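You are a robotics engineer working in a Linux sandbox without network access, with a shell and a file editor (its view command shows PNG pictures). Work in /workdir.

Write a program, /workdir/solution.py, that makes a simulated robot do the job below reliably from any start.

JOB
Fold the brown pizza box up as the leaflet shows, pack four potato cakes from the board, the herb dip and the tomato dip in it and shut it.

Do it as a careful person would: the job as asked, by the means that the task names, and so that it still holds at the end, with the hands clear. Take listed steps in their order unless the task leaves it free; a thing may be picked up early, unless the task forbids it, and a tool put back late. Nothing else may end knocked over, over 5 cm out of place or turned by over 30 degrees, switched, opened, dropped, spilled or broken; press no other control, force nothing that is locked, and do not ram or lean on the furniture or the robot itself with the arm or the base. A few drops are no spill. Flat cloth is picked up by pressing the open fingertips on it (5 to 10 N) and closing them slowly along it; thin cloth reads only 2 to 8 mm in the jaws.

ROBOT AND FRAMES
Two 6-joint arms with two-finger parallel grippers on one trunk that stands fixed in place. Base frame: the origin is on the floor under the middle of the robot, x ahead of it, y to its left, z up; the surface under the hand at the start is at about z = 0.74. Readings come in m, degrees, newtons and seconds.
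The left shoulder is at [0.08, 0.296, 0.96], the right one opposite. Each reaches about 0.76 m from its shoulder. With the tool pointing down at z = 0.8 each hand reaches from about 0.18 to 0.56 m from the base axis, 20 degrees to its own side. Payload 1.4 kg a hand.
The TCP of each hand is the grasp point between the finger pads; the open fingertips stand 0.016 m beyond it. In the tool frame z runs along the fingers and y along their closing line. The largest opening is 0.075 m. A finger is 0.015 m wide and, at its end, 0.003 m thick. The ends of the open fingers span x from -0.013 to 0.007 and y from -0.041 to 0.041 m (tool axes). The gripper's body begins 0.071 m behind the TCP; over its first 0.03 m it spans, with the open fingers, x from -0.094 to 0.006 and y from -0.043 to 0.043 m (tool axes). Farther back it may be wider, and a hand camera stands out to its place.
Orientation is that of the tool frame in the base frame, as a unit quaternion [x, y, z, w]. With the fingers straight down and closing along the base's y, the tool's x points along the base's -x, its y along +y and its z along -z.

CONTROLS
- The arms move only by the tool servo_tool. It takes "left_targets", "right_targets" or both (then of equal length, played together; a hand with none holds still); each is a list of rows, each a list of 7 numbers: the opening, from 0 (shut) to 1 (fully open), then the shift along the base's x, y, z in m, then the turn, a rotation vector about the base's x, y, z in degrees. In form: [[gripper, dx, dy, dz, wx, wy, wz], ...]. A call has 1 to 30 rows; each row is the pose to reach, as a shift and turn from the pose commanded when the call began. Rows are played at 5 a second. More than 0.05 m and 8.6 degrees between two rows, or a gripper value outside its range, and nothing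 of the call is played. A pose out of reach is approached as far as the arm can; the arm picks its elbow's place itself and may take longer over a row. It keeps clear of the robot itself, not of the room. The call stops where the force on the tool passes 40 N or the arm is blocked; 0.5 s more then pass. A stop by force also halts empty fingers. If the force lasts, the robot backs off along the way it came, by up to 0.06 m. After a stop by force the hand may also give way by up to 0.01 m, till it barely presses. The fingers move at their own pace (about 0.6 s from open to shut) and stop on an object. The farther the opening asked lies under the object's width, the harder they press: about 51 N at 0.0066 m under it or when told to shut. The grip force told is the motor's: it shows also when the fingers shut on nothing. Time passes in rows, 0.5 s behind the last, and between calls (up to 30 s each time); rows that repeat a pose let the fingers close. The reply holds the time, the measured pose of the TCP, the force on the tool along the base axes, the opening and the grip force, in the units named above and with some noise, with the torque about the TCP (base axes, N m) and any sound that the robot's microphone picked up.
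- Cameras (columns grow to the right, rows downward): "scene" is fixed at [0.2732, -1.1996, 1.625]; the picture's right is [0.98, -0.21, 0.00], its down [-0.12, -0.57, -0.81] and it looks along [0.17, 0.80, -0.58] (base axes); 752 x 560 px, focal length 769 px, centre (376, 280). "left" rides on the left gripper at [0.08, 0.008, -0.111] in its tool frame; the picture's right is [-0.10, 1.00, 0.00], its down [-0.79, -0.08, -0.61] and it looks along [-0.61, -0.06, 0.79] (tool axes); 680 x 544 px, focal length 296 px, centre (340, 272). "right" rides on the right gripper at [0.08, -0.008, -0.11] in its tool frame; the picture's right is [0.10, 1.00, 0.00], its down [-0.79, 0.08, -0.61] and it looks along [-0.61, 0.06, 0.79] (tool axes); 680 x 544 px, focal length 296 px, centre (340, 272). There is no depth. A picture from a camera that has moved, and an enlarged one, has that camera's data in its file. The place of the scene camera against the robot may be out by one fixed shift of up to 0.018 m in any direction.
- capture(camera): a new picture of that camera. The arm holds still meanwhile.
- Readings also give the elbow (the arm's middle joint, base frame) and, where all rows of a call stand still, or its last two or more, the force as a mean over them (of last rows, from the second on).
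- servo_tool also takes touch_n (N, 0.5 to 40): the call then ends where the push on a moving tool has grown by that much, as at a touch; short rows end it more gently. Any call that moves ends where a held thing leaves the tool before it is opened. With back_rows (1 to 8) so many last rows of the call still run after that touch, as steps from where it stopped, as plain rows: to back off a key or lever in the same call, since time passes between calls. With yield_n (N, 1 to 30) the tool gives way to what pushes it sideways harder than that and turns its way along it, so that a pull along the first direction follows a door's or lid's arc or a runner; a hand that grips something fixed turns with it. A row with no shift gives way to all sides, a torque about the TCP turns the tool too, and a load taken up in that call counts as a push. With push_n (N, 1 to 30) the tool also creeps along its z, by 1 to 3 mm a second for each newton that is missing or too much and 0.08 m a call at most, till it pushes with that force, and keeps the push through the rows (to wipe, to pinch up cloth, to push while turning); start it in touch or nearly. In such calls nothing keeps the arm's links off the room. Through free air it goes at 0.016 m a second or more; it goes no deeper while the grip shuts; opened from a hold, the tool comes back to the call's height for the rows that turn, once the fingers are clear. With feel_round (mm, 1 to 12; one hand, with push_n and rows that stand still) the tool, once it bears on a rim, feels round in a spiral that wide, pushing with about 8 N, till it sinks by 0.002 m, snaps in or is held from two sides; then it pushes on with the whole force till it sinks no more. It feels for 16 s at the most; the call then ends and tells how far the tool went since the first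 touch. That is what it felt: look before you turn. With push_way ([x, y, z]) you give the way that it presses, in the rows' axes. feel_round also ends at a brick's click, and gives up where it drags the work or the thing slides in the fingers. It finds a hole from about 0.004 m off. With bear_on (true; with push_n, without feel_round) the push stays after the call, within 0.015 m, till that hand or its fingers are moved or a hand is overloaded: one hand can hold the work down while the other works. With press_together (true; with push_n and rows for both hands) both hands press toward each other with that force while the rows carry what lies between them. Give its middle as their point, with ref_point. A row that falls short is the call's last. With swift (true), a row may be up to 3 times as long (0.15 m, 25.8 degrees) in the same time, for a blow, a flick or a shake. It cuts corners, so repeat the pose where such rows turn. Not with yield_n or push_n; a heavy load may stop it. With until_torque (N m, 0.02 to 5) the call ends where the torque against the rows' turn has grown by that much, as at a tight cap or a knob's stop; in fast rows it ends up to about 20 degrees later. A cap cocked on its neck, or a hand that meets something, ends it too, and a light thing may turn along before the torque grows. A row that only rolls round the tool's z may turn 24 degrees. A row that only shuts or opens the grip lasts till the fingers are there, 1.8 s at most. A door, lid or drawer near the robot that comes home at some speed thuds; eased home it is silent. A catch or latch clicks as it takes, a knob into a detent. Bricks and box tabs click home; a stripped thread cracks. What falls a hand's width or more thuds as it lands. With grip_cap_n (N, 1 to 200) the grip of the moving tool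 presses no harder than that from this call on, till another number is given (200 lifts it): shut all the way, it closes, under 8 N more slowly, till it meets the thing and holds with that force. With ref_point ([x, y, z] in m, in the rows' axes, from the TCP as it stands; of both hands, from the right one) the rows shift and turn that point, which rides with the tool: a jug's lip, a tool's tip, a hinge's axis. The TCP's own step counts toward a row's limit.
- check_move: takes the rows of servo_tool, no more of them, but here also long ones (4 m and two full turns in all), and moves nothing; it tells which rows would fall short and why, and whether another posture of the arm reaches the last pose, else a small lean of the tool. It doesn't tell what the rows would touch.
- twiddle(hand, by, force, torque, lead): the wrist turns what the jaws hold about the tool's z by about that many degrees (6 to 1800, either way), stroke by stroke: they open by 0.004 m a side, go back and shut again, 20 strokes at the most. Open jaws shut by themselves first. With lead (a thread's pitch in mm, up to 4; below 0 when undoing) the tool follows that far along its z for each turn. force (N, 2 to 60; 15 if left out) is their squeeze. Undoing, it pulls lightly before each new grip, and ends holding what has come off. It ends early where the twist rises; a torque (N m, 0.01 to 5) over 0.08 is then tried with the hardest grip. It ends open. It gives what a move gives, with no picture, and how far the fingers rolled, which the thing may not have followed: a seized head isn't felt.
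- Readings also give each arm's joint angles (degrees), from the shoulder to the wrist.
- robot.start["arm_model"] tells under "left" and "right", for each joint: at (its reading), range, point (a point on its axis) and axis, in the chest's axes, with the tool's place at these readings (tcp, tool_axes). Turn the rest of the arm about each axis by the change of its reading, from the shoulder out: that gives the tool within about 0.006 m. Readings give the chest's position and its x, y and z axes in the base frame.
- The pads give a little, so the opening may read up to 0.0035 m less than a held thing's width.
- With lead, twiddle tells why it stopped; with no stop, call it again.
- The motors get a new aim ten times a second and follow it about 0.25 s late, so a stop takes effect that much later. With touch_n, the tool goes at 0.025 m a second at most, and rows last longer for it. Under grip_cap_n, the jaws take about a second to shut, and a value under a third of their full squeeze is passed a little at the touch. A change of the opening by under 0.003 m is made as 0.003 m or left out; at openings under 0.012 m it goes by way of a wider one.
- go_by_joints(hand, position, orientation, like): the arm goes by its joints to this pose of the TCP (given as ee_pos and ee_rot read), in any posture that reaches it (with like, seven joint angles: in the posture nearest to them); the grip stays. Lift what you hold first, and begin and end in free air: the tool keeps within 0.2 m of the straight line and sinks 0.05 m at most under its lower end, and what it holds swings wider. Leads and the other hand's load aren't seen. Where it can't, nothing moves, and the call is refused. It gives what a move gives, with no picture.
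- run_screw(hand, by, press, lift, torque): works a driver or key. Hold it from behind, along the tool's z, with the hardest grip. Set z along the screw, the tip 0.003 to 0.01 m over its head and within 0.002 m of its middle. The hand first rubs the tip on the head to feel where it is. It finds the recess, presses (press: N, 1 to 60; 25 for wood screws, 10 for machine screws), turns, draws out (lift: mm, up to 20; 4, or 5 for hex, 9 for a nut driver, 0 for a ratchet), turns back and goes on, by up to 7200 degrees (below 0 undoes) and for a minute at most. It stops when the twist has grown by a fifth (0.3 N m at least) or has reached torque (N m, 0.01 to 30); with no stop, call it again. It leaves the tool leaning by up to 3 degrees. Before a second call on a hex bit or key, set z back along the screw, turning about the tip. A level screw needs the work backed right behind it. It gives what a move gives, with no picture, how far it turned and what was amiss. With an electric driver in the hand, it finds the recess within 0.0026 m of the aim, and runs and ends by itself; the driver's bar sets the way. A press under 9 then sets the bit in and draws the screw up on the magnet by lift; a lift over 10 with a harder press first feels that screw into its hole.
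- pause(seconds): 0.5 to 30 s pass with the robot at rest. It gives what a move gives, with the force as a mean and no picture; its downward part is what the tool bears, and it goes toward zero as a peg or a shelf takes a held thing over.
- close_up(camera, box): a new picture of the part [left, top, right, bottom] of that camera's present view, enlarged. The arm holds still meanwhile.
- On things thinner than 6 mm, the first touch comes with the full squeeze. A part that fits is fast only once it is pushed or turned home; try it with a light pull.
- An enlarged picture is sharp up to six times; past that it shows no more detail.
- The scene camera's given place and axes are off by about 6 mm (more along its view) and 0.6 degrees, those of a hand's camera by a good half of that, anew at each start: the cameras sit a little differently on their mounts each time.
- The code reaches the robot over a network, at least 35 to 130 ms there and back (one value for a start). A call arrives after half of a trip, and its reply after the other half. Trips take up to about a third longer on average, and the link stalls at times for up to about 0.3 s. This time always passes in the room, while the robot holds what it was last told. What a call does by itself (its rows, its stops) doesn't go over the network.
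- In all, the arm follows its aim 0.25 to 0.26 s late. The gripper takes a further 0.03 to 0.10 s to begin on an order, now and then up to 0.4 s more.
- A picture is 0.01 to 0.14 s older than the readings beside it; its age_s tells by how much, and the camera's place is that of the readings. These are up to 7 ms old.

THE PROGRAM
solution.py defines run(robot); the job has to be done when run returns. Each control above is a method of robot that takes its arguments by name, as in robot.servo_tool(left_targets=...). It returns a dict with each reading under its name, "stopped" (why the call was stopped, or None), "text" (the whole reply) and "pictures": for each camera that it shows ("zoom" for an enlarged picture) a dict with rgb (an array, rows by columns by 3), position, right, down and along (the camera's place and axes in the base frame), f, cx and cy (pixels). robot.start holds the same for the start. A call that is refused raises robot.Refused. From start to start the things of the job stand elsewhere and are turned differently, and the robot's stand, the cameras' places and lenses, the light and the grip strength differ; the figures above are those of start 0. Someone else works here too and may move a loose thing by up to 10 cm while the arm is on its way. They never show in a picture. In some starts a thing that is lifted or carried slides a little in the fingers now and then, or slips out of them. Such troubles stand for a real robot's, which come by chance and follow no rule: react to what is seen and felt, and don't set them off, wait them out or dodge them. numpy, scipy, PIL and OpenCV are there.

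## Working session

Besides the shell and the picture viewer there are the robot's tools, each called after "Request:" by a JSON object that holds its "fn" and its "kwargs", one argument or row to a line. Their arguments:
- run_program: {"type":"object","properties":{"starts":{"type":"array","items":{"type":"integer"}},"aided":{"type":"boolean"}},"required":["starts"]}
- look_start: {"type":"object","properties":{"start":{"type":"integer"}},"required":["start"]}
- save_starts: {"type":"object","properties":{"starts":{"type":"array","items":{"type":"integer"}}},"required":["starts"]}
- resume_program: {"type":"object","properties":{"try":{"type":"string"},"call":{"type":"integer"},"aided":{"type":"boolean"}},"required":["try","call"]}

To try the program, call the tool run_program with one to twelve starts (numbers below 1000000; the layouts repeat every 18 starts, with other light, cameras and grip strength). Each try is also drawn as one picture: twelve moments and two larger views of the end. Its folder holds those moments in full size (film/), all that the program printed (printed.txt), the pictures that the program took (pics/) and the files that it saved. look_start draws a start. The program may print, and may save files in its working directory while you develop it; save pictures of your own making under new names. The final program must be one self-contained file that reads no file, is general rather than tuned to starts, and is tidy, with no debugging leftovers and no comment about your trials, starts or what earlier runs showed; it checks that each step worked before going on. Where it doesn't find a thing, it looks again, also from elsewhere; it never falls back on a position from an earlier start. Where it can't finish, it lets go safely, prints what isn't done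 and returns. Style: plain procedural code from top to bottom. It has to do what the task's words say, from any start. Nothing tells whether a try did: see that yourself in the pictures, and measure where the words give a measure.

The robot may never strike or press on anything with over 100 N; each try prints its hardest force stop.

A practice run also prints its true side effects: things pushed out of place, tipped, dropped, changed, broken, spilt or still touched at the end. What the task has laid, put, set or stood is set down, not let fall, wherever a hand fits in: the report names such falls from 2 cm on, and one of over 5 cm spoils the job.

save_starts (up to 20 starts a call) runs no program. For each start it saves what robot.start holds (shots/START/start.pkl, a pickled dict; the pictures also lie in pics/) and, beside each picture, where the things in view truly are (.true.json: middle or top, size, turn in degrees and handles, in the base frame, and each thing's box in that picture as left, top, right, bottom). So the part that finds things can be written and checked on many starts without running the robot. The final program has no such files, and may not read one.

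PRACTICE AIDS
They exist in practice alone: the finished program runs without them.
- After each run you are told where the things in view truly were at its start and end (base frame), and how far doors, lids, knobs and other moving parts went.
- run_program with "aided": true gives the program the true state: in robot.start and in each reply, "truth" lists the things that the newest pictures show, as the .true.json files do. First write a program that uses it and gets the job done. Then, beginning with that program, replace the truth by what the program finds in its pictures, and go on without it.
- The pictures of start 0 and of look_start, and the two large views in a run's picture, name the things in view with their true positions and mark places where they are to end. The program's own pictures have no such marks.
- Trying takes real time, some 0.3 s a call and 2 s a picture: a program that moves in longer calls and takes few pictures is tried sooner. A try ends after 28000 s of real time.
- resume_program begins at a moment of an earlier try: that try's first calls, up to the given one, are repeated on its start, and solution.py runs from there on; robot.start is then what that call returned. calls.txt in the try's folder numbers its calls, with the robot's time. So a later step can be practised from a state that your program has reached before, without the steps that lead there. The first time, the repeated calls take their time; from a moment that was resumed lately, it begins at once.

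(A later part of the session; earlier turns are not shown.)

```bash
cd /workdir && cat core.py
```

```text
import re
from contextlib import suppress
import numpy as np
import cv2
from types import SimpleNamespace as Bag
from scipy.ndimage import map_coordinates
from scipy.optimize import least_squares
from scipy.spatial.transform import Rotation as Rot

HANDS = ('left', 'right')
UP = np.array([0, 0, 1.])
USED = [0, 1, 3, 4, 5, 6]
FRICTION = np.array([.35, 1.2, .9, .75, .75, .75])
STIFFNESS = np.radians([80, 80, 80, 10, 10, 10])
SAG = np.array([0, 0, 0, 5.7, 6.9, 0])
DROOP = np.array([0, 0, 0, 4.3, 3.1, 3.1])
TABLE = .74
W = Bag()


class Failed(Exception):
    """The job cannot be finished."""


class Hitch(Failed):
    """A move was refused or cut short; the step may be tried again."""


def unit(v):
    v = np.asarray(v, float)
    return v / np.linalg.norm(v)


def heading(v):
    return np.degrees(np.arctan2(v[1], v[0]))


def wrap(angle):
    return (angle + 180) % 360 - 180


def rot(axis, deg):
    x, y, z = unit(axis)
    K = np.array([[0, -z, y], [z, 0, -x], [-y, x, 0]])
    return np.eye(3) + np.sin(np.radians(deg)) * K + (1 - np.cos(np.radians(deg))) * K @ K


def rotvec(R):
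    return Rot.from_matrix(R).as_rotvec()


def lean(towards, deg):
    return unit(towards) * np.sin(np.radians(deg)) - UP * np.cos(np.radians(deg))


def tool(z, y):
    z = unit(z)
    y = unit(y - z * (y @ z))
    return np.column_stack([np.cross(y, z), y, z])


def tip(opening=0, finger=0, back=0):
    return np.array([0, finger * opening * .0375, .016 - back])


def weight_levers(p, R, axes, points):
    return (axes * np.cross(p + R @ [-.04, 0, -.09] - points, -UP)).sum(1)


def forward(model, q, droop=True):
    """Tool position and axes, joint axes and points on them, at these joint readings."""
    if droop and model.droop.any():
        q = q + model.droop * weight_levers(*forward(model, q, False))
    R, t, axes, points = np.eye(3), np.zeros(3), [], []
    for axis, point, angle in zip(model.axes, model.points, q - model.zero):
        axes.append(R @ axis)
        points.append(R @ point + t)
        Q = rot(axis, angle)
        t, R = t + R @ (point - Q @ point), R @ Q
    return R @ model.tcp + t, R @ model.tool, np.array(axes), np.array(points)


def inverse(model, p, R, q, steps=40, slack=0):
    for _ in range(steps):
        p0, R0, axes, points = forward(model, q)
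        e = np.r_[p - p0, .2 * rotvec(R @ R0.T)]
        if np.abs(e).max() < 2e-5:
            break
        J = np.vstack([np.cross(axes, p0 - points).T, .2 * axes.T])
        dq = np.degrees(np.linalg.solve(J.T @ J + 1e-5 * np.eye(6), J.T @ e))
        q = np.clip(q + dq * min(1, 25 / np.abs(dq).max()), model.limits[:, 0] - slack, model.limits[:, 1] + slack)
    return q, np.linalg.norm(e)


def corrected(model, errors):
    """The arm as it truly is, given the errors of its six joints' zeros and the shift and tilt of its foot."""
    Q, foot = Rot.from_rotvec([*errors[9:11], 0]).as_matrix(), np.r_[model.points[0, :2], TABLE]
    points = (np.vstack([model.points, model.tcp]) - foot) @ Q.T + foot + errors[6:9]
    return Bag(zero=model.zero - errors[:6], axes=model.axes @ Q.T, points=points[:6], tcp=points[6], tool=Q @ model.tool, limits=model.limits, droop=DROOP)


def read_pose(h):
    return np.array(W.reply[h + '_ee_pos']), Rot.from_quat(W.reply[h + '_ee_rot']).as_matrix()


def read_joints(h):
    return inverse(W.arm[h].told, *read_pose(h), np.array(W.reply[h + '_joint angles'])[USED], slack=10)[0]


def true_pose(h):
    return forward(W.arm[h].true, read_joints(h))[:2]


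def fingertip(h, finger=0):
    p, R = true_pose(h)
    return p + R @ tip(width(h) / .075, finger)


def width(h):
    return W.reply[h + '_gripper_width']


def force(h):
    return np.array(W.reply[h + '_wrist_force'])


def adopt(h):
    """Plan on from where the arm really is."""
    a = W.arm[h]
    a.q, a.slip, a.trim, a.push = read_joints(h), np.zeros(6), np.zeros(6), np.zeros(3)
    a.p, a.R = true_pose(h)


def regain(h):
    """After a stop the commanded pose is only roughly known; in free air, command a known one."""
    a = W.arm[h]
    if a.lost:
        joints, a.lost = list(W.reply[h + '_joint angles']), False
        with suppress(W.robot.Refused):
            W.reply = W.robot.go_by_joints(hand=h, position=a.sent[0].tolist(), orientation=Rot.from_matrix(a.sent[1]).as_quat().tolist(), like=joints)


def set_up(robot):
    W.robot, W.reply, W.arm, W.food, W.clicks, W.latched = robot, robot.start, {}, [], 0, False
    for h in HANDS:
        m, chest = robot.start['arm_model'][h], np.array([0, 0, .96])
        told = Bag(zero=np.array(m['at'])[USED], points=np.array(m['point'])[USED] + chest, axes=np.array([unit(m['axis'][j]) for j in USED]),
                   limits=np.array(m['range'])[USED], tcp=np.array(m['tcp']) + chest, tool=Rot.from_matrix(np.array(m['tool_axes']).T).as_matrix(), droop=np.zeros(6))
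        W.arm[h] = Bag(told=told, true=told, foot=told.points[0], mount=np.zeros(6), g=min(1, width(h) / .075), sent=read_pose(h), lost=False)
        adopt(h)
        (p, R), (camera_p, camera_R) = read_pose(h), picture_pose(robot.start['pictures'][h])
        W.arm[h].camera_p, W.arm[h].camera_R = R.T @ (camera_p - p), R.T @ camera_R


def way(at=None, R=None, g=None, push=None, lever=0, ref=None, n=1, step=.025, turn=5):
    return Bag(at=at, R=R, g=g, push=push, lever=lever, ref=tip() if ref is None else ref, n=n, step=step, turn=turn)


def between(p0, R0, p1, R1, n):
    w = rotvec(R1 @ R0.T)
    return [(p0 + (p1 - p0) * k / n, Rot.from_rotvec(w * k / n).as_matrix() @ R0) for k in range(1, n + 1)]


def row_count(p0, R0, p1, R1, step, turn):
    return int(np.ceil(max(np.linalg.norm(p1 - p0) / step, np.degrees(np.linalg.norm(rotvec(R1 @ R0.T))) / turn, 1e-9)))


def plan(h, ways):
    a = W.arm[h]
    p, R, g, push, q, rows = a.p, a.R, a.g, a.push, a.q, []
    for w in ways:
        start = p + R @ w.ref
        goal, R1 = start if w.at is None else np.asarray(w.at, float), R if w.R is None else w.R
        push1 = push if w.push is None else np.asarray(w.push, float)
        g = g if w.g is None else w.g
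        n = max(w.n, row_count(start, R, goal, R1, w.step, w.turn))
        for k, (point, Rk) in enumerate(between(start, R, goal, R1, n), 1):
            p = point - Rk @ w.ref
            q, miss = inverse(a.true, p, Rk, q)
            rows.append(Bag(p=p, R=Rk, q=q, g=g, push=push + (push1 - push) * k / n, point=point + w.lever, miss=miss))
        R, push = R1, push1
    return rows


def command(h, row):
    a = W.arm[h]
    a.slip = np.clip(a.slip + (row.q - a.q) / (.08 + .08 * np.linalg.norm(row.push)), -1, 1)
    a.q, a.p, a.R, a.g, a.push = row.q, row.p, row.R, row.g, row.push
    p, R, axes, points = forward(a.true, row.q, False)
    load = (axes * np.cross(row.point - points, row.push)).sum(1) / STIFFNESS
    sag = SAG * weight_levers(p, R, axes, points) + [0, .1, .1, 0, 0, 0]
    return forward(a.told, np.clip(row.q + a.trim + a.slip * FRICTION - sag + load, a.told.limits[:, 0] + .2, a.told.limits[:, 1] - .2))[:2]


def play(plans, holding=False, **options):
    """Send the planned rows, once the robot has confirmed that it can follow them."""
    last, rows, origin = {h: W.arm[h].sent for h in plans}, {h: [] for h in plans}, []
    for k in range(max(map(len, plans.values()))):
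        goals = {h: command(h, v[min(k, len(v) - 1)]) for h, v in plans.items()}
        parts = max(row_count(*last[h], *goals[h], .048, 8.3) for h in plans)
        for h in plans:
            rows[h] += [(*pose, W.arm[h].g) for pose in between(*last[h], *goals[h], parts)]
        origin += [k] * parts
        last = goals
    stretched(plans)  #DEV
    done = 0
    while done < len(origin):
        targets = {h: np.array([[g, *(p - W.arm[h].sent[0]), *np.degrees(rotvec(R @ W.arm[h].sent[1].T))] for p, R, g in v[done:done + 30]])
                   for h, v in rows.items()}
        count = min(np.argmax(np.r_[np.linalg.norm(t[:, 4:], axis=1), 180] > 150) for t in targets.values())
        targets = {h + '_targets': t[:count].tolist() for h, t in targets.items()}
        verdict = W.robot.check_move(**targets)['text']
        if 'short' in verdict:
            for h in plans:
                adopt(h)
            raise Hitch(verdict)
        W.reply = W.robot.servo_tool(**targets, **options)
        for h, v in rows.items():
            W.arm[h].sent = v[done + count - 1][:2]
        W.clicks += 'click' in W.reply['text']
        trace()  #DEV
        if W.reply['stopped'] or 'out of reach' in W.reply['text']:
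            for h in HANDS:
                adopt(h)
                W.arm[h].sent, W.arm[h].lost = read_pose(h), True
            row = re.search(r'stopped in row (\d+).*left the tool', W.reply['text'])
            if row and not holding:
                k = origin[min(done + int(row[1]), len(origin) - 1)]
                return play({h: v[min(k, len(v) - 1):] for h, v in plans.items()}, **options)
            raise Hitch(W.reply['stopped'] or 'a move fell short')
        done += count


def go(left=None, right=None, **options):
    plans = {h: plan(h, w if isinstance(w, list) else [w]) for h, w in zip(HANDS, (left, right)) if w is not None}
    for h, v in plans.items():
        if max(r.miss for r in v) > .006:
            raise Hitch(f'a move is out of the {h} hand\'s reach')
    play(plans, **options)


def move(h, *ways, **options):
    go(**{h: list(ways)}, **options)


def trim(h, gain=1):
    """Lean the command against whatever keeps the arm off its planned pose; a gain of 0 takes that back."""
    a, q = W.arm[h], read_joints(h)
    a.trim, a.q = a.trim + gain * (a.q - q) if gain else np.zeros(6), q


def solve(h, point, R, ref=None):
    """Joint angles that put the tool's point ref at point, and how far they miss."""
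    p = point - R @ (tip() if ref is None else ref)
    a = W.arm[h]
    bearing, sense = heading(p - .17 * R[:, 2] - a.foot), np.sign(a.told.axes[0, 2])
    roll = heading(tool(R[:, 2], rot(UP, bearing)[:, 1]).T @ R[:, 0])
    return inverse(a.true, p, R, np.array([sense * bearing, 35, 100, 25, 90, sense * np.clip(roll, -115, 115)]))


def easier(h, point, R):
    """R or R rolled by half a turn, whichever leaves the wrist more room."""
    options = [R, R @ np.diag([-1., -1, 1])]
    cost = [miss * 1e4 + abs(q[5]) for q, miss in (solve(h, point, o) for o in options)]
    return options[int(np.argmin(cost))]


def room(h, point, R, ref=None):
    """Degrees left to the nearest joint limit at this pose; negative where it is out of reach."""
    q, miss = solve(h, point, R, ref)
    limits = W.arm[h].told.limits
    return -miss * 500 if miss > .0005 else min((q - limits[:, 0]).min(), (limits[:, 1] - q).min())


def travel_rows(h, point, R, g=None, ref=None):
    a = W.arm[h]
    goal, miss = solve(h, point, R, ref)
    if miss > .002:
        raise Hitch(f'the {h} hand cannot reach {np.round(point, 3)}')
    start = a.q
    n = int(np.abs(goal - start).max() / 6) + 1
    rows = []
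    for k in range(1, n + 1):
        q = start + (goal - start) * k / n
        p, Rk = forward(a.true, q)[:2]
        rows.append(Bag(p=p, R=Rk, q=q, g=a.g if g is None else g, push=np.zeros(3), point=p, miss=0))
    return rows + rows[-1:] * 2


def travel(h, point, R, g=None, ref=None):
    regain(h)
    play({h: travel_rows(h, point, R, g, ref)})
```

```bash
cd /workdir && cat front.py
```

```text
# ---------------------------------------------------------------- the front wall

FRONT = ['front wall', 'wall top', 'inner wall']
# Stages of the roll: the front wall's angle, the inner wall's angle to it, how far out on it the fingertip bears, the hand's tilt and the jaws' spare width.
ROLL = [(64, 30, .035, 50, .03), (78, 40, .032, 52, .025), (82, 60, .037, 52, .01), (84, 72, .037, 44, .006), (85, 84, .033, 36, .005), (85, 96, .032, 28, .004),
        (86, 108, .032, 20, .004), (87, 120, .035, 12, .004), (88, 132, .039, 6, .004), (89, 146, .04, 2, .003), (90, 160, .039, 0, .002)]


def hold_down(h, spot, press):
    R = easier(h, spot, hand_turn(W.box.B[:, 1] * (1 if h == 'left' else -1), 1, 0, 22))
    reach_over(h, spot, R, .002, height=.1)
    move(h, way(spot + UP * .015, R, 0), way(n=1), way(spot + UP * .003, n=2), way(push=-press * UP, n=4))


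def front_pose(point, tilt, w=0, push=(0, 0), x=.055, slant=22):
    """The left hand with its inner fingertip at this point (outward, up) from the front crease."""
    out = -W.box.B[:, 1]
    return way(on_box(x, -.1015 - point[0], HALF + point[1]), hand_turn(out, 1, slant, -tilt), w / .075, push[0] * out + push[1] * UP, ref=tip(w / .075, -1), step=.012)


def along_and_off(angle):
    """Directions (outward, up) along a panel that is raised so far, and away from its outer face."""
    a = np.radians(angle)
    return np.array([np.cos(a), np.sin(a)]), np.array([np.sin(a), -np.cos(a)])


def roll_pose(wall, curl, reach, tilt, spare, gap=0, press=0):
    """The left hand with its inner fingertip on the inner wall, or a gap off it, and the outer one behind the front wall."""
    (front, behind), (top, _), (inner, off) = map(along_and_off, wall + np.array([0, np.interp(curl, (0, 125, 180), (0, 22, 60)), curl]))
    point = .051 * front + .0069 * top + reach * inner + off * (HALF + .003 * max(0, np.cos(np.radians(tilt - wall - curl))))
    w = np.clip((HALF - point @ behind) / np.sin(np.radians(wall + tilt)) + spare, 0, .068)
    return front_pose(point + gap * off, tilt, w, press * (inner * .7 * (115 < curl < 150) - off))


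def scoop_front():
    """While the right hand holds the box down, the left lifts the front wall by the inner wall, then gets under it and stands it up."""
    def pose(angle, press):
        along, off = along_and_off(angle)
        return front_pose(.04 * along + .004 * off, 45, push=-press * off)

    start, curl = front_pose((.122, .01), 42), W.box.angle['wall top'] + W.box.angle['inner wall']
    hold_down('right', on_box(.035, .025), 15)
    reach_over('left', start.at, start.R, 0, start.ref, .08)
    move('left', start, way(n=2), front_pose((.09, .012), 42, push=(-1, .5)), grip_cap_n=40)
    if W.box.angle['front wall'] < 15:
        for wall in (12, 25, 38, 50):
            move('left', roll_pose(wall, max(48, curl + 18), .025, 45, -.1, press=3.5), way(n=1))
            rp(f'lift{wall} e{sq((W.box.B.T@(true_pose("left")[0]-W.arm["left"].p)*1000).round().astype(int))}', 'left')  #DEV
            trim('left', .6)
        trim('left', 0)
        move('left', roll_pose(25, curl, .03, 45, -.1), front_pose((.1, .03), 42), front_pose((.085, .006), 42))
    move('left', front_pose((.065, .005), 43, push=(-.5, 0)), way(n=1), front_pose((.04, .006), 45, push=(-1, 0)), way(n=1))
    rp('under', 'left')  #DEV
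    if (fingertip('left') - on_box(0, -.1015)) @ W.box.B[:, 1] < -.049:
        raise Hitch('the fingers did not get under the front wall')
    for angle in (30, 50, 68, 80, 87, 87):
        move('left', pose(angle, 4), way(n=1))
        rp(f'scoop{angle} e{sq((W.box.B.T@(true_pose("left")[0]-W.arm["left"].p)*1000).round().astype(int))}', 'left')  #DEV
        trim('left', .6)
    trim('left', 0)
    move('left', pose(65, 1), pose(45, 0), front_pose((.06, .03), 45), front_pose((.085, .05), 45), front_pose((.11, .11), 45))


def stand_front(wall):
    """Push the front wall upright with the outer finger, so that an inner wall that is curled already passes over the ears."""
    def pose(angle, gap=0, back=0, press=0):
        tilt = np.interp(angle, (55, 85), (50, 40))
        (along, off), (across, behind) = along_and_off(angle), along_and_off(180 - tilt)
        return front_pose(.036 * along + (.002 + gap) * off + .075 * across + back * behind, tilt, .075, -press * off)

    start = pose(wall, .008, .05)
    reach_over('left', start.at, start.R, .075, start.ref, .04)
    move('left', start, way(n=2), pose(wall, .006), grip_cap_n=40)
    for angle in (65, 76, 85):
        move('left', pose(angle, press=3), way(n=1))
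        rp(f'stand{angle}', 'left')  #DEV
        trim('left', .6)


def roll_front():
    """The left hand rolls the inner wall over the ears and pinches it to the front wall; the right holds the box, then presses the rim."""
    wall, curl = W.box.angle['front wall'], min(88, W.box.angle['wall top'] + W.box.angle['inner wall'])
    stages = [(w, max(c, curl + 4), *rest) for w, c, *rest in ROLL if (c > 90 if curl > 65 else w > min(wall, 80))]
    hold_down('right', on_box(.035, .025), 15)
    if curl > 65:
        stand_front(wall)
    else:
        start = roll_pose(wall, curl, .036, 50, .04, .018)
        reach_over('left', start.at, start.R, start.g * .075, start.ref, .06)
        move('left', start, way(n=2), grip_cap_n=40)
    for stage in stages:
        move('left', roll_pose(*stage, press=np.clip(1.5 + (stage[1] - curl) / 14, 0, 6)), way(n=1))
        if stage[1]>60: rp(f'roll{stage[:2]} e{sq((W.box.B.T@(true_pose("left")[0]-W.arm["left"].p)*1000).round().astype(int))}', 'left')  #DEV
        if stage[1] < 150:
            trim('left', .6)
    trim('left', 0)
    move('left', front_pose((-.003, .021), 0, 0, (0, -3)), way(n=16), grip_cap_n=35)
    rp('pinch', 'left')  #DEV
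    if not .005 < width('left') < .02:
        raise Hitch('the inner wall is caught')
    find_rim(-.078)
    press_rim(-.078)


def find_rim(x):
    """Bring the right hand over the pinched wall and find its rim anew, as the box has given way a little."""
    h, inward = 'right', W.box.B[:, 1]
    R = max((tool(lean(-inward, 15), roll * W.box.B[:, 0]) for roll in (1, -1)), key=lambda R: R[:, 0] @ inward)
    move(h, way(push=0 * UP, n=3), way(W.arm[h].p + UP * .07))
    travel(h, on_box(x, -.085, .105), R, 0)
    pinched = reshaped(W.box, {**dict.fromkeys(NAMES[1:7], 88), **dict(zip(FRONT, (90, 60, 120)))})
    found = fit([develop(take_view(h))], pinched, [.001, .003], np.r_[.008, .008, 3, [1.5] * 14], (20, 10, 5, 2.5))
    W.box = reshaped(found.box, W.box.angle)
    seen(found, ())  #DEV


def press_rim(x):
    """The right hand presses the rim, and the left draws its eased pinch down, till the tabs click."""
    h, clicks = 'right', W.clicks
    for shift, pinch in ((0, 14), (-.002, 9)):
        spot = on_box(x, -.096 + shift, .058)
        move('left', way(g=0, n=3), grip_cap_n=pinch)
        rp('eased', 'left')  #DEV
        move(h, way(spot + UP * .015), way(n=2), way(spot, n=2), way(push=-5 * UP, n=2), way(push=-15 * UP, n=3))
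        rp('p15', h)  #DEV
        for press, draw in ((20, 8), (25, 14), (29, 20)):
            if W.clicks == clicks and fingertip(h)[2] > TABLE + .043:
                go([way(push=-draw * UP, n=3), way(n=3)], [way(push=-press * UP, n=3), way(n=3)])
                rp(f'press{press}', h)  #DEV
                rp(f'press{press}', 'left')  #DEV
        go([way(push=0 * UP, n=5)], [way(push=0 * UP, n=5), way(spot + UP * .025)])
        if W.clicks > clicks:
            break
    make_way()
    move('left', way(g=1, n=6))


def raise_front(x, y):
    for attempt in range(5):
        if W.box.angle['front wall'] > 34 - 2 * attempt:
            return
        place_box(x, y, -.1)
        try_to(scoop_front)
        W.box.angle['front wall'] = 45
        park('left')
        observe(-.13, FRONT[::2])
    raise Failed('the front wall does not stay up')


def latch_front(x, y):
    """Roll the inner wall in till the front wall stands by itself, which it does only with the tabs in their slots."""
    for attempt in range(5):
        if W.box.angle['front wall'] > 82:
            W.box.angle.update({**dict.fromkeys(NAMES[1:7], 89), **dict(zip(FRONT, (90, 80, 100)))})
            W.latched = True
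            return
        place_box(x, y, -.1, .01)
        clicks = W.clicks
        try_to(roll_front)
        W.box.angle.update(zip(FRONT, (90, 80, 100) if W.clicks > clicks else (50, 25, 70)))
        park('left')
        observe(-.1, FRONT[:1] if W.clicks > clicks else FRONT)
    raise Failed('the front wall does not click home')
```

```bash
cd /workdir && cat see.py look.py
```

```text
# ---------------------------------------------------------------- the box as a set of hinged panels

def both_halves(half):
    return half + [(-x, y) for x, y in half[::-1]]


def mirrored(outline, sx=-1, sy=1):
    return [(sx * x, sy * y) for x, y in outline[::sx * sy]]


HALF = .0015
SIDE = [(.0965, -.0985), (.1476, -.0985), (.1476, .0995), (.0965, .0995)]
EAR = [(.100, -.1585), (.136, -.1585), (.146, -.139), (.146, -.098), (.100, -.098)]
WING = [(.092, .161), (.1003, .1627), (.108, .168), (.120, .182), (.135, .208), (.135, .324), (.092, .341)]
# Name: (panel it hangs on, a point of its crease, the way it points when flat, outline). The box's +x is its near side, +y its lid.
PANELS = {
    'base': (None, (0, 0), (0, 0), both_halves([(.0965, -.1015), (.0965, .1015)])),
    'near side': ('base', (.0965, 0), (1, 0), SIDE),
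    'far side': ('base', (-.0965, 0), (-1, 0), mirrored(SIDE)),
    'near front ear': ('near side', (0, -.0982), (0, -1), EAR),
    'far front ear': ('far side', (0, -.0982), (0, -1), mirrored(EAR)),
    'near back ear': ('near side', (0, .0982), (0, 1), mirrored(EAR, 1, -1)),
    'far back ear': ('far side', (0, .0982), (0, 1), mirrored(EAR, -1, -1)),
    'front wall': ('base', (0, -.1015), (0, -1), both_halves([(.098, -.1525), (.098, -.1015)])),
    'wall top': ('front wall', (0, -.1525), (0, -1), both_halves([(.0945, -.1594), (.0945, -.1525)])),
    'inner wall': ('wall top', (0, -.1594), (0, -1), both_halves([(.0915, -.2096), (.0945, -.1594)])),
    'back wall': ('base', (0, .1015), (0, 1), both_halves([(.0965, .1015), (.0965, .155)])),
    'lid': ('back wall', (0, .155), (0, 1), both_halves([(.092, .155), (.092, .347)])),
    'near wing': ('lid', (.092, 0), (1, 0), WING),
    'far wing': ('lid', (-.092, 0), (-1, 0), mirrored(WING)),
    'flap': ('lid', (0, .347), (0, 1), both_halves([(.087, .347), (.075, .390)])),
}
NAMES = list(PANELS)
CORNERS = [np.array([(x, y, z) for x, y in PANELS[n][3] for z in (-HALF, HALF)]) for n in NAMES]


def outline_samples():
    """Points along all panels' edges: panel number, place and outward direction."""
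    rows = []
    for i, name in enumerate(NAMES):
        outline = np.array(PANELS[name][3])
        for a, b in zip(outline, np.roll(outline, -1, 0)):
            length = np.linalg.norm(b - a)
            t, count = (b - a) / length, int((length - .004) / .005) + 1
            for s in (np.arange(count) - (count - 1) / 2) * .005 + length / 2:
                x, y = a + t * s
                on_tab = y < -.209 and .032 < abs(x) < .074
                if length > .008 and not on_tab:
                    rows.append([i, x, y, 0, t[1], -t[0], 0])
    rows = np.array(rows)
    return rows[:, 0].astype(int), rows[:, 1:4], rows[:, 4:7]


SAMPLE_PANEL, SAMPLE_AT, SAMPLE_OUT = outline_samples()


def new_box(x, y, yaw, angles=None):
    return Bag(c=np.array([x, y, TABLE]), yaw=yaw, B=rot(UP, yaw), angle=dict(angles or dict.fromkeys(NAMES[1:], 0)))


def panel_frames(box):
    frames = {'base': (box.B, box.c + UP * HALF)}
    for name in NAMES[1:]:
        parent, pivot, out, _ = PANELS[name]
        Q, pivot, (R, t) = rot([out[1], -out[0], 0], box.angle[name]), np.r_[pivot, 0], frames[parent]
        frames[name] = R @ Q, t + R @ (pivot - Q @ pivot)
    return np.array([R for R, t in frames.values()]), np.array([t for R, t in frames.values()])


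def panel_corners(box):
    return [corners @ R.T + t for corners, R, t in zip(CORNERS, *panel_frames(box))]


# ---------------------------------------------------------------- pictures

GRID = .004
MAP_X, MAP_Y = np.arange(.08, .8, GRID), np.arange(-.85, .5, GRID)
FINGER = np.array([(x, y, z) for x, back, z in ((.012, .008, .022), (-.012, .008, .022), (.012, .028, -.06), (-.05, .028, -.06)) for y in (-.004, back)])
PALM = np.array([(x, y * side, z) for x, y, z in ((.008, .046, -.068), (-.05, .046, -.068), (.008, .04, -.14)) for side in (-1, 1)])


def camera_pose(view, model, mount):
    a = W.arm[view.camera]
    p, R = forward(model, view.q)[:2]
    return p + R @ (a.camera_p + mount[:3]), R @ Rot.from_rotvec(mount[3:]).as_matrix() @ a.camera_R


def project(view, points):
    d = (points - view.p) @ view.R
    return view.centre + view.f * d[..., :2] / np.maximum(d[..., 2:], .02)


def on_plane(view, pixel, z):
    ray = view.R @ np.r_[(pixel - view.centre) / view.f, 1]
    return view.p + ray * (z - view.p[2]) / ray[2]


def fill(shape, polygons):
    mask = np.zeros(shape, np.uint8)
    for points in polygons:
        cv2.fillConvexPoly(mask, cv2.convexHull(np.round((points - .5) * 16).astype(np.int32)), 1, shift=4)
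    return mask


def sample(image, pixels):
    return map_coordinates(image, [pixels[..., 1] - .5, pixels[..., 0] - .5], order=1)


def picture_pose(picture):
    return np.array(picture['position']), Rot.from_matrix(np.column_stack([picture['right'], picture['down'], picture['along']])).as_matrix()


def take_view(camera):
    """A new picture, with its camera's pose as well as that is known and a mask of what the gripper leaves free."""
    picture = W.robot.capture(camera=camera)['pictures'][camera]
    view = Bag(camera=camera, rgb=picture['rgb'], f=picture['f'], centre=np.array([picture['cx'], picture['cy']]))
    view.p, view.R = picture_pose(picture)
    view.free = np.ones(view.rgb.shape[:2], np.float32)
    if camera in HANDS:
        a = W.arm[camera]
        R = view.R @ a.camera_R.T
        p = view.p - R @ a.camera_p
        view.q = inverse(a.told, p, R, read_joints(camera), slack=10)[0] - .08 * a.slip
        gripper = [PALM] + [(FINGER + [0, width(camera) / 2, 0]) * [1, side, 1] for side in (-1, 1)]
        view.free -= fill(view.free.shape, [project(view, points @ R.T + p) for points in gripper])
        view.p, view.R = camera_pose(view, a.true, a.mount)
    return view


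def from_above(view, image, z=TABLE, xs=MAP_X, ys=MAP_Y):
    points = np.stack(np.meshgrid(xs, ys, [z], indexing='ij'), -1)[:, :, 0]
    return sample(image, project(view, points)) * ((points - view.p) @ view.R[:, 2] > .05)


def table_colour(views):
    """Gains that make the table grey: it is the coolest large patch of the work area."""
    colours = np.vstack([np.stack([from_above(v, v.rgb[..., k] * v.free)[MAP_X > .36] for k in range(3)], -1).reshape(-1, 3) for v in views])
    colours = colours[(colours.min(1) > 70) & (colours.max(1) < 250)]
    warmth = (colours[:, 0] - colours[:, 2]) / colours.sum(1)
    grey = np.median(colours[abs(warmth - np.percentile(warmth, 15)) < .01], 0)
    return (grey.mean() / grey).astype(np.float32)


def develop(view):
    """Add the view's warmth, and its evidence for card: 1 card, -1 something else, 0 unknown."""
    rgb = view.rgb.astype(np.float32)
    rgb[..., 0] = np.maximum(rgb[..., 0], (rgb[..., 0] > 247) * (1.8 * rgb[..., 1] - .8 * rgb[..., 2]))  # red burns out first on bright card
    rgb = cv2.GaussianBlur(rgb, (0, 0), .8) * W.gain[view.camera]
    view.light = rgb.mean(-1)
    view.warmth = (rgb[..., 0] - rgb[..., 2]) / (3 * view.light + 20)
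    view.green = (rgb[..., 1] - (rgb[..., 0] + rgb[..., 2]) / 2) / (3 * view.light + 20)
    view.card = np.clip((view.warmth - .1) / .025, -1, 1) * np.clip((view.light - 15) / 30, 0, 1) * view.free
    view.card[view.warmth > .3] = 0
    return view


# ---------------------------------------------------------------- fitting the box to pictures

def search(views, box, distance, turns):
    """The pose near the given one at which the box's shadow, cast from the cameras, covers the most card."""
    best, half, reach = (-np.inf, box), 125, int(distance / GRID)
    centre = (box.c[:2] - [MAP_X[0], MAP_Y[0]]) / GRID
    maps = [cv2.warpAffine(from_above(v, v.card), np.array([[1, 0, half + reach - centre[1]], [0, 1, half + reach - centre[0]]]),
                           (2 * (half + reach) + 1,) * 2) for v in views]
    for turn in turns:
        corners, score = panel_corners(new_box(*box.c[:2], box.yaw + turn, box.angle)), 0
        for view, evidence in zip(views, maps):
            cast = [view.p + (P - view.p) * (view.p[2] - TABLE) / np.maximum(view.p[2] - P[:, 2:], .03) for P in corners]
            shadow = fill((2 * half + 1,) * 2, [(P - box.c)[:, 1::-1] / GRID + half + .5 for P in cast])
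            score = score + cv2.matchTemplate(evidence, shadow.astype(np.float32), cv2.TM_CCORR)
        shifts = (np.moveaxis(np.indices(score.shape), 0, -1) - reach) * GRID
        score = score - 1000 * np.linalg.norm(shifts, axis=-1) - abs(turn)
        k = np.unravel_index(score.argmax(), score.shape)
        if score[k] > best[0]:
            best = score[k], new_box(*(box.c[:2] + shifts[k]), box.yaw + turn, box.angle)
    return best[1]


def silhouette(view, box):
    return fill(view.free.shape, [project(view, P) for P in panel_corners(box)])


def find_edges(view, box, reach):
    """Pair points of the model's silhouette with the nearest edge of the card in the picture."""
    R, t = (v[SAMPLE_PANEL] for v in panel_frames(box))
    P, out, face = (R @ SAMPLE_AT[..., None])[..., 0] + t, (R @ SAMPLE_OUT[..., None])[..., 0], R[:, :, 2]
    middle = project(view, P)
    along = project(view, P + 1e-4 * np.cross(face, out)) - middle
    normal = along[:, ::-1] * [1, -1] / (np.linalg.norm(along, axis=1, keepdims=True) + 1e-12)
    normal *= np.sign(((project(view, P + 1e-4 * out) - middle) * normal).sum(1))[:, None]
    side = np.sign(((project(view, P + 1e-4 * face) - middle) * normal).sum(1)) * HALF
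    pixel, depth = project(view, P + face * side[:, None]), (P - view.p) @ view.R[:, 2]
    mask, usable = silhouette(view, box), depth > .05
    for gap in (2 + .002 * view.f / np.maximum(depth, .05), 3 + .005 * view.f / np.maximum(depth, .05)):
        beyond = pixel + normal * gap[:, None]
        usable &= (sample(mask, beyond) == 0) & (sample(view.free, beyond) == 1)
    i = np.flatnonzero(usable & (sample(view.free, pixel - 4 * normal) == 1))
    steps = np.arange(-reach - 4, reach + 4.1, .5)
    line = pixel[i, None] + normal[i, None] * steps[:, None]
    warmth, free = sample(view.warmth, line), sample(view.free, line)
    inside, outside, slope = warmth[:, :-16], warmth[:, 16:], warmth[:, 6:-10] - warmth[:, 10:-6]
    fits = (inside > .1) & (outside < .11) & (inside - outside > .04) & (free[:, 16:] == 1)
    score = np.where(fits, slope, 0) / (1 + (steps[8:-8] / reach) ** 2)
    k, r = score[:, 1:-1].argmax(1) + 1, np.arange(len(i))
    a, b, c = slope[r, k - 1], slope[r, k], slope[r, k + 1]
    found = steps[8:-8][k] + .25 * np.clip((a - c) / np.minimum(a - 2 * b + c, -1e-6), -2, 2)
    good = score[r, k] > .015
    j = i[good]
    return Bag(panel=SAMPLE_PANEL[j], at=SAMPLE_AT[j] + np.outer(side[j], UP), normal=normal[j], pixel=pixel[j] + normal[j] * found[good, None], tried=SAMPLE_PANEL[i])


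def fit(views, box, camera_spread, box_spread, reaches):
    """Adjust the box's pose and crease angles and the cameras, each within its spread, till the silhouettes lie on the card's edges."""
    def varied(x):
        moved = [Bag(**{**vars(v), 'p': v.p + y[:3], 'R': Rot.from_rotvec(y[3:]).as_matrix() @ v.R}) for v, y in zip(views, x[17:].reshape(-1, 6))]
        return moved, new_box(*(box.c[:2] + x[:2]), box.yaw + x[2], {n: box.angle[n] + d for n, d in zip(NAMES[1:], x[3:])})

    def misses(x):
        moved, trial = varied(x)
        R, t = panel_frames(trial)
        return np.concatenate([((project(v, (R[e.panel] @ e.at[..., None])[..., 0] + t[e.panel]) - e.pixel) * e.normal).sum(1) for v, e in zip(moved, edges)])

    spread = np.r_[box_spread, np.tile(np.repeat(camera_spread, 3), len(views))]
    basis = np.diag(spread)[:, spread > 0]
    u = np.zeros(basis.shape[1])
    for reach in reaches:
        moved, trial = varied(basis @ u)
        edges = [find_edges(v, trial, reach) for v in moved]
        e = misses(basis @ u)
        J = np.column_stack([(misses(basis @ u + 1e-4 * b) - e) / 1e-4 for b in basis.T])
        step = np.zeros(len(u))
        for width_px in np.geomspace(reach, reach / 4, 6):
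            weight = 1 / (1 + ((e + J @ step) / width_px) ** 2) ** 2 / 2
            information = J.T @ (J * weight[:, None]) + np.eye(len(u))
            step = -np.linalg.solve(information, J.T @ (weight * e) + u)
        u += step
    moved, trial = varied(basis @ u)
    return Bag(views=moved, box=trial, covariance=basis @ np.linalg.inv(information) @ basis.T, edges=edges,
               tried=np.concatenate([e.tried for e in edges]), hits=np.concatenate([e.panel for e in edges])[abs(misses(basis @ u)) < 1.5])


def reshaped(box, angles):
    return new_box(*box.c[:2], box.yaw, {**box.angle, **angles})


def scan_angle(views, box, name):
    """The box with the angle of this crease at which its silhouettes cover the most card; the lid takes the back wall along."""
    shapes = [{'back wall': min(a, 86), 'lid': max(0, a - 86)} for a in range(0, 184, 4)] if name == 'lid' else [{name: a} for a in range(-4, 125, 4)]
    return max((reshaped(box, shape) for shape in shapes),
               key=lambda trial: sum(v.card[silhouette(v, trial) > 0].sum() for v in views) - 2 * abs(trial.angle[name] - box.angle[name]))


def fit_box(views, box, worked, distance, turn):
    """The box near the given state, of which the worked creases' angles are only guessed. If it fits badly, the raised ones are doubted too."""
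    def refined(start, loose):
        found = fit(views, start, [.0012, .004], np.r_[.01, .01, 3, [15 if name in loose else 2 for name in NAMES[1:]]], (14, 7, 4, 2.5))
        found.loose, found.share = loose, len(found.hits) / max(1, len(found.tried))
        found.merit = 2 * len(found.hits) - len(found.tried) - sum(abs(found.box.angle[name] - box.angle[name]) for name in loose) / 20
        return found

    placed = search(views, scan_angle(views, box, 'lid') if 'lid' in worked else box, distance, np.arange(-turn, turn + 1, 3))
    best = refined(placed, [*worked, *['back wall'] * ('lid' in worked)])
    for name in [*worked, *(n for n in NAMES[1:] if n not in worked and box.angle[n] > 8)]:
        if name in worked or .3 < best.share < .77:
            scanned = scan_angle(views, best.box if best.share > .77 else reshaped(placed, {n: best.box.angle[n] for n in best.loose}), name)
            other = max((refined(reshaped(scanned, {name: scanned.angle[name] + d}), [*{*best.loose, name}]) for d in (0, -12, 12)), key=lambda f: f.merit)
            best = other if other.merit > best.merit + 30 * (name not in worked) else best
    best.sure = len(best.hits) > 60 and best.share > .7 and all(sum(best.hits == i) + 4 >= .35 * sum(best.tried == i) for i in map(NAMES.index, worked))
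    best.angles = {name: best.box.angle[name] for name in best.loose if best.sure}
    return best


# ---------------------------------------------------------------- the table's edge and the food

FINE_X, FINE_Y = np.arange(.15, .8, .002), np.arange(-.45, .5, .002)


def table_edge(views):
    grey = sum(from_above(v, (abs(v.warmth) < .03) * (v.light > 60) * v.free) for v in views)
    other = sum(from_above(v, (v.warmth > .04) * (v.card < 0) * v.free) for v in views)
    share = ((grey - other) / (grey + other + 1))[:, (MAP_Y > -.7) & (MAP_Y < .3)].mean(1)
    return MAP_X[np.argmax(np.cumsum(-share)[MAP_X < .45])] + GRID


def find_food(view, floor, least_steep=.6):
    """The cakes and dips in the view, taken to stand at this height; a dip is a coloured ring round a white label."""
    r = np.hypot(*np.mgrid[-17:18, -17:18]) * .002
    band = lambda inner, outer: ((r >= inner) & (r < outer)) / ((r >= inner) & (r < outer)).sum()
    disc, ring, found = band(0, .026) - .5 * band(.028, .033), band(.018, .023) - band(0, .014), []
    for kind, colour, height, shape in (('cake', (view.warmth > .24) & (view.green > -.07), .014, disc), ('tomato dip', view.green < -.07, .026, ring),
                                        ('herb dip', (view.green > .05) & (view.warmth > -.03), .026, ring)):
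        score = cv2.filter2D(from_above(view, colour * view.free, floor + height, FINE_X, FINE_Y), -1, shape)
        while score.max() > .55:
            i, j = np.unravel_index(score.argmax(), score.shape)
            near = np.hypot(FINE_X[:, None] - FINE_X[i], FINE_Y - FINE_Y[j]) < .035
            weight = np.maximum(score - .9 * score[i, j], 0) * near
            at = np.array([weight.sum(1) @ FINE_X / weight.sum(), weight.sum(0) @ FINE_Y / weight.sum(), floor])
            steep = unit(view.p - at)[2]
            if steep > least_steep:
                found.append(Bag(kind=kind, at=at, worth=score[i, j] * steep))
            score[near] = 0
    return found


def merge_food(found):
    kept = []
    for item in sorted(found, key=lambda f: -f.worth):
        if all(np.linalg.norm(item.at[:2] - k.at[:2]) > .035 for k in kept):
            kept.append(item)
    return kept


# ---------------------------------------------------------------- calibrating the arms on the flat blank

def camera_from_blank(view, box):
    """Where the camera truly stood against the flat blank, with the covariance of that."""
    seen = search([view], box, .06, np.arange(-12, 13, 3))
    Q = box.B @ seen.B.T
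    view = Bag(**{**vars(view), 'p': box.c + Q @ (view.p - seen.c), 'R': Q @ view.R})
    return fit([view], box, [.03, .1], np.zeros(17), (24, 16, 8, 4, 2.5))


def calibrate(views, box):
    """Find each arm's errors and its camera's mount, and the blank's pose, from views of the flat blank."""
    def misses(u):
        x = u * spread
        Q, centre, out = rot(UP, x[-1]), box.c + np.r_[x[-3:-1], 0], []
        arms = {h: (corrected(W.arm[h].told, y[:11]), y[11:]) for h, y in zip(HANDS, x[:-3].reshape(2, -1))}
        for f in fits:
            p, R = camera_pose(f.view, *arms[f.view.camera])
            out.append(f.whiten @ np.r_[Q.T @ (p - centre) + box.c - f.view.p, rotvec(Q.T @ R @ f.view.R.T)])
        return np.r_[np.ravel(out), u - usual / spread]

    fits = [f for f in (camera_from_blank(v, box) for v in views) if len(f.hits) > max(60, .6 * len(f.tried))]
    for f in fits:
        f.view = f.views[0]
        f.whiten = np.linalg.inv(np.linalg.cholesky(f.covariance[17:, 17:] / 2 + np.diag([.0007] * 3 + [.003] * 3) ** 2))
    spread = np.r_[np.tile([1.5] * 6 + [.009, .005, .003, .006, .008] + [.003] * 3 + [.006] * 3, 2), .05, .05, 10]
    usual = np.r_[np.tile([0, .8] + [0] * 6 + [.002, 0, -.012] + [0] * 6, 2), 0, 0, 0]
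    u = usual / spread
    for limit in (12, 6, np.inf):
        if min(sum(f.view.camera == h for f in fits) for h in HANDS) < 5:
            return None
        u = least_squares(misses, u, loss='soft_l1', f_scale=1.5, max_nfev=12).x
        off = np.linalg.norm(misses(u)[:-len(u)].reshape(-1, 6), axis=1)
        fits = [f for f, e in zip(fits, off) if e < limit]
    x = u * spread
    for h, y in zip(HANDS, x[:-3].reshape(2, -1)):
        a = W.arm[h]
        a.true, a.mount = corrected(a.told, y[:11]), y[11:]
        a.p, a.R = forward(a.true, a.q)[:2]
        print('cal', h[0], y[:6].round(1), (y[6:9] * 1000).round(), np.degrees(y[9:11]).round(1), (y[11:14] * 1000).round(1), len(fits), off.mean().round(1))  #DEV
    for view in views:
        view.p, view.R = camera_pose(view, W.arm[view.camera].true, W.arm[view.camera].mount)
    return new_box(*(box.c[:2] + x[-3:-1]), box.yaw + x[-1])


# ---------------------------------------------------------------- looking round

DOWN = tool(-UP, np.array([0, 1., 0]))
PARKED = {'left': np.array([.3, .36, .94]), 'right': np.array([.24, -.55, .94])}
# Fingertip x, y, z, then the bearing that the fingers lean towards, their lean and the hand's roll.
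SURVEY = {
    'left': [(.42, .15, .86, -90, 20, 0), (.34, -.05, .86, -45, 40, -45), (.3, -.12, .88, -90, 40, 45), (.38, -.15, .88, 0, 40, -45),
             (.34, -.05, .86, 0, 40, -135), (.42, -.08, .88, -90, 20, -135), (.34, 0, .87, -135, 40, -90), (.36, .1, .88, 0, 0, -70),
             (.47, .1, .88, -20, 10, 0), (.42, .12, .86, -45, 40, -45)],
    'right': [(.38, -.5, .86, 90, 20, -45), (.38, -.5, .88, 45, 40, 45), (.4, -.4, .86, -45, 30, 90), (.3, -.15, .9, -45, 40, 135), (.4, -.2, .87, 0, 0, 70),
              (.38, -.35, .86, 180, 20, 0), (.4, -.3, .86, 0, 30, -45), (.32, -.08, .86, 0, 0, -45), (.38, -.2, .87, 90, 35, -90)]}


def posture(bearing, tilt, roll):
    return rot(np.cross(rot(UP, bearing)[:, 0], UP), tilt) @ rot(UP, roll) @ DOWN


def on_box(x, y, z=0):
    return W.box.c + W.box.B @ [x, y, z]


def upright(h, point, roll=0, easy=.44):
    """The hand rolled so far from the arm's own direction, and upright unless it has to lean forward to reach the point."""
    offset = (point - W.arm[h].foot)[:2]
    return posture(heading(offset), np.clip((np.linalg.norm(offset) - easy) / .0035, 0, 38), heading(offset) + roll)


def rise(h, height):
    """Lift the hand till both fingertips are this far above the table, leaning it outward if the wrist needs that."""
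    a = W.arm[h]
    lowest = min((a.p + a.R @ tip(a.g, finger))[2] for finger in (-1, 1))
    if lowest < TABLE + height - .005:
        goal = a.p + a.R @ tip() + UP * (TABLE + height - lowest)
        turns = (rot(np.cross(goal - a.foot, UP), outward) @ a.R for outward in range(0, 60, 4))
        move(h, way(goal, next((R for R in turns if room(h, goal, R) > 1), a.R), push=0 * UP))


def park(h):
    if np.linalg.norm(W.arm[h].p - PARKED[h]) > .05:
        rise(h, .1)
        travel(h, PARKED[h], posture(0, 0, -50 if h == 'right' else 0), 0)


def look_down(h, over, facing, height=.13):
    """A view from about above this point, the camera facing that way."""
    foot = W.arm[h].foot * [1, 1, 0]
    offset = (over + facing * .08 - foot) * [1, 1, 0]
    point = foot + unit(offset) * np.clip(np.linalg.norm(offset), .22, .52) + UP * (TABLE + height)
    rise(h, .08)
    travel(h, point, upright(h, point, np.clip(wrap(heading(facing) - heading(offset)), -108, 108), .42), 0)
    return develop(take_view(h))


def observe(y=0, worked=(), h='right', far=False):
    """Look at the box from two sides, about this far along it, and update its pose and the worked creases' angles."""
    expected = W.box
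    for distance, turn, height, lost in ((.04, 9, .13, False), (.15, 39, .15, False), (.15, 39, .13, False), (.06, 15, .18, True), (.15, 39, .14, False))[far:]:
        if lost:
            for hand in HANDS:
                park(hand)
            W.box = search([develop(take_view('scene'))], expected, .25, np.arange(-150, 151, 5))
        way_on = 1 if y > .1 or h == 'left' else -1
        stations = [(on_box(0, y - .12 * way_on), W.box.B[:, 1] * way_on), (on_box(.09, y), -W.box.B[:, 0])]
        stations.sort(key=lambda station: station[1] @ W.arm[h].R[:, 0])
        found = fit_box([look_down(h, *station, height) for station in stations], W.box, worked, distance, turn)
        W.box = reshaped(found.box, {**W.box.angle, **found.angles})
        seen(found, found.angles)  #DEV
        if found.sure:
            return
    raise Failed('the box is not seen in the shape it should have')


def survey():
    """Look at the flat blank from all round: this calibrates the arms and finds the blank and the table's edge."""
    for attempt in range(3):
        views = []
        for h in HANDS:
            park(h)
        before = take_view('scene')
        for h in HANDS:
            for x, y, z, *turn in SURVEY[h]:
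                travel(h, np.array([x, y, z]), posture(*turn), 0)
                views.append(take_view(h))
            park(h)
        after = take_view('scene')
        W.gain = {camera: table_colour([v for v in views + [after] if v.camera == camera]) for camera in (*HANDS, 'scene')}
        rough = search([develop(v) for v in views], new_box(.47, -.2, 180), .2, np.arange(-75, 76, 5))
        first, last = (search([develop(v)], rough, .14, np.arange(-30, 31, 2)) for v in (before, after))
        undisturbed = np.linalg.norm(first.c - last.c) < .009 and abs(first.yaw - last.yaw) < 3
        W.box = calibrate(views, rough) if undisturbed else None
        if W.box:
            W.edge = table_edge(views)
            return
    raise Failed('the flat box is not found')
```

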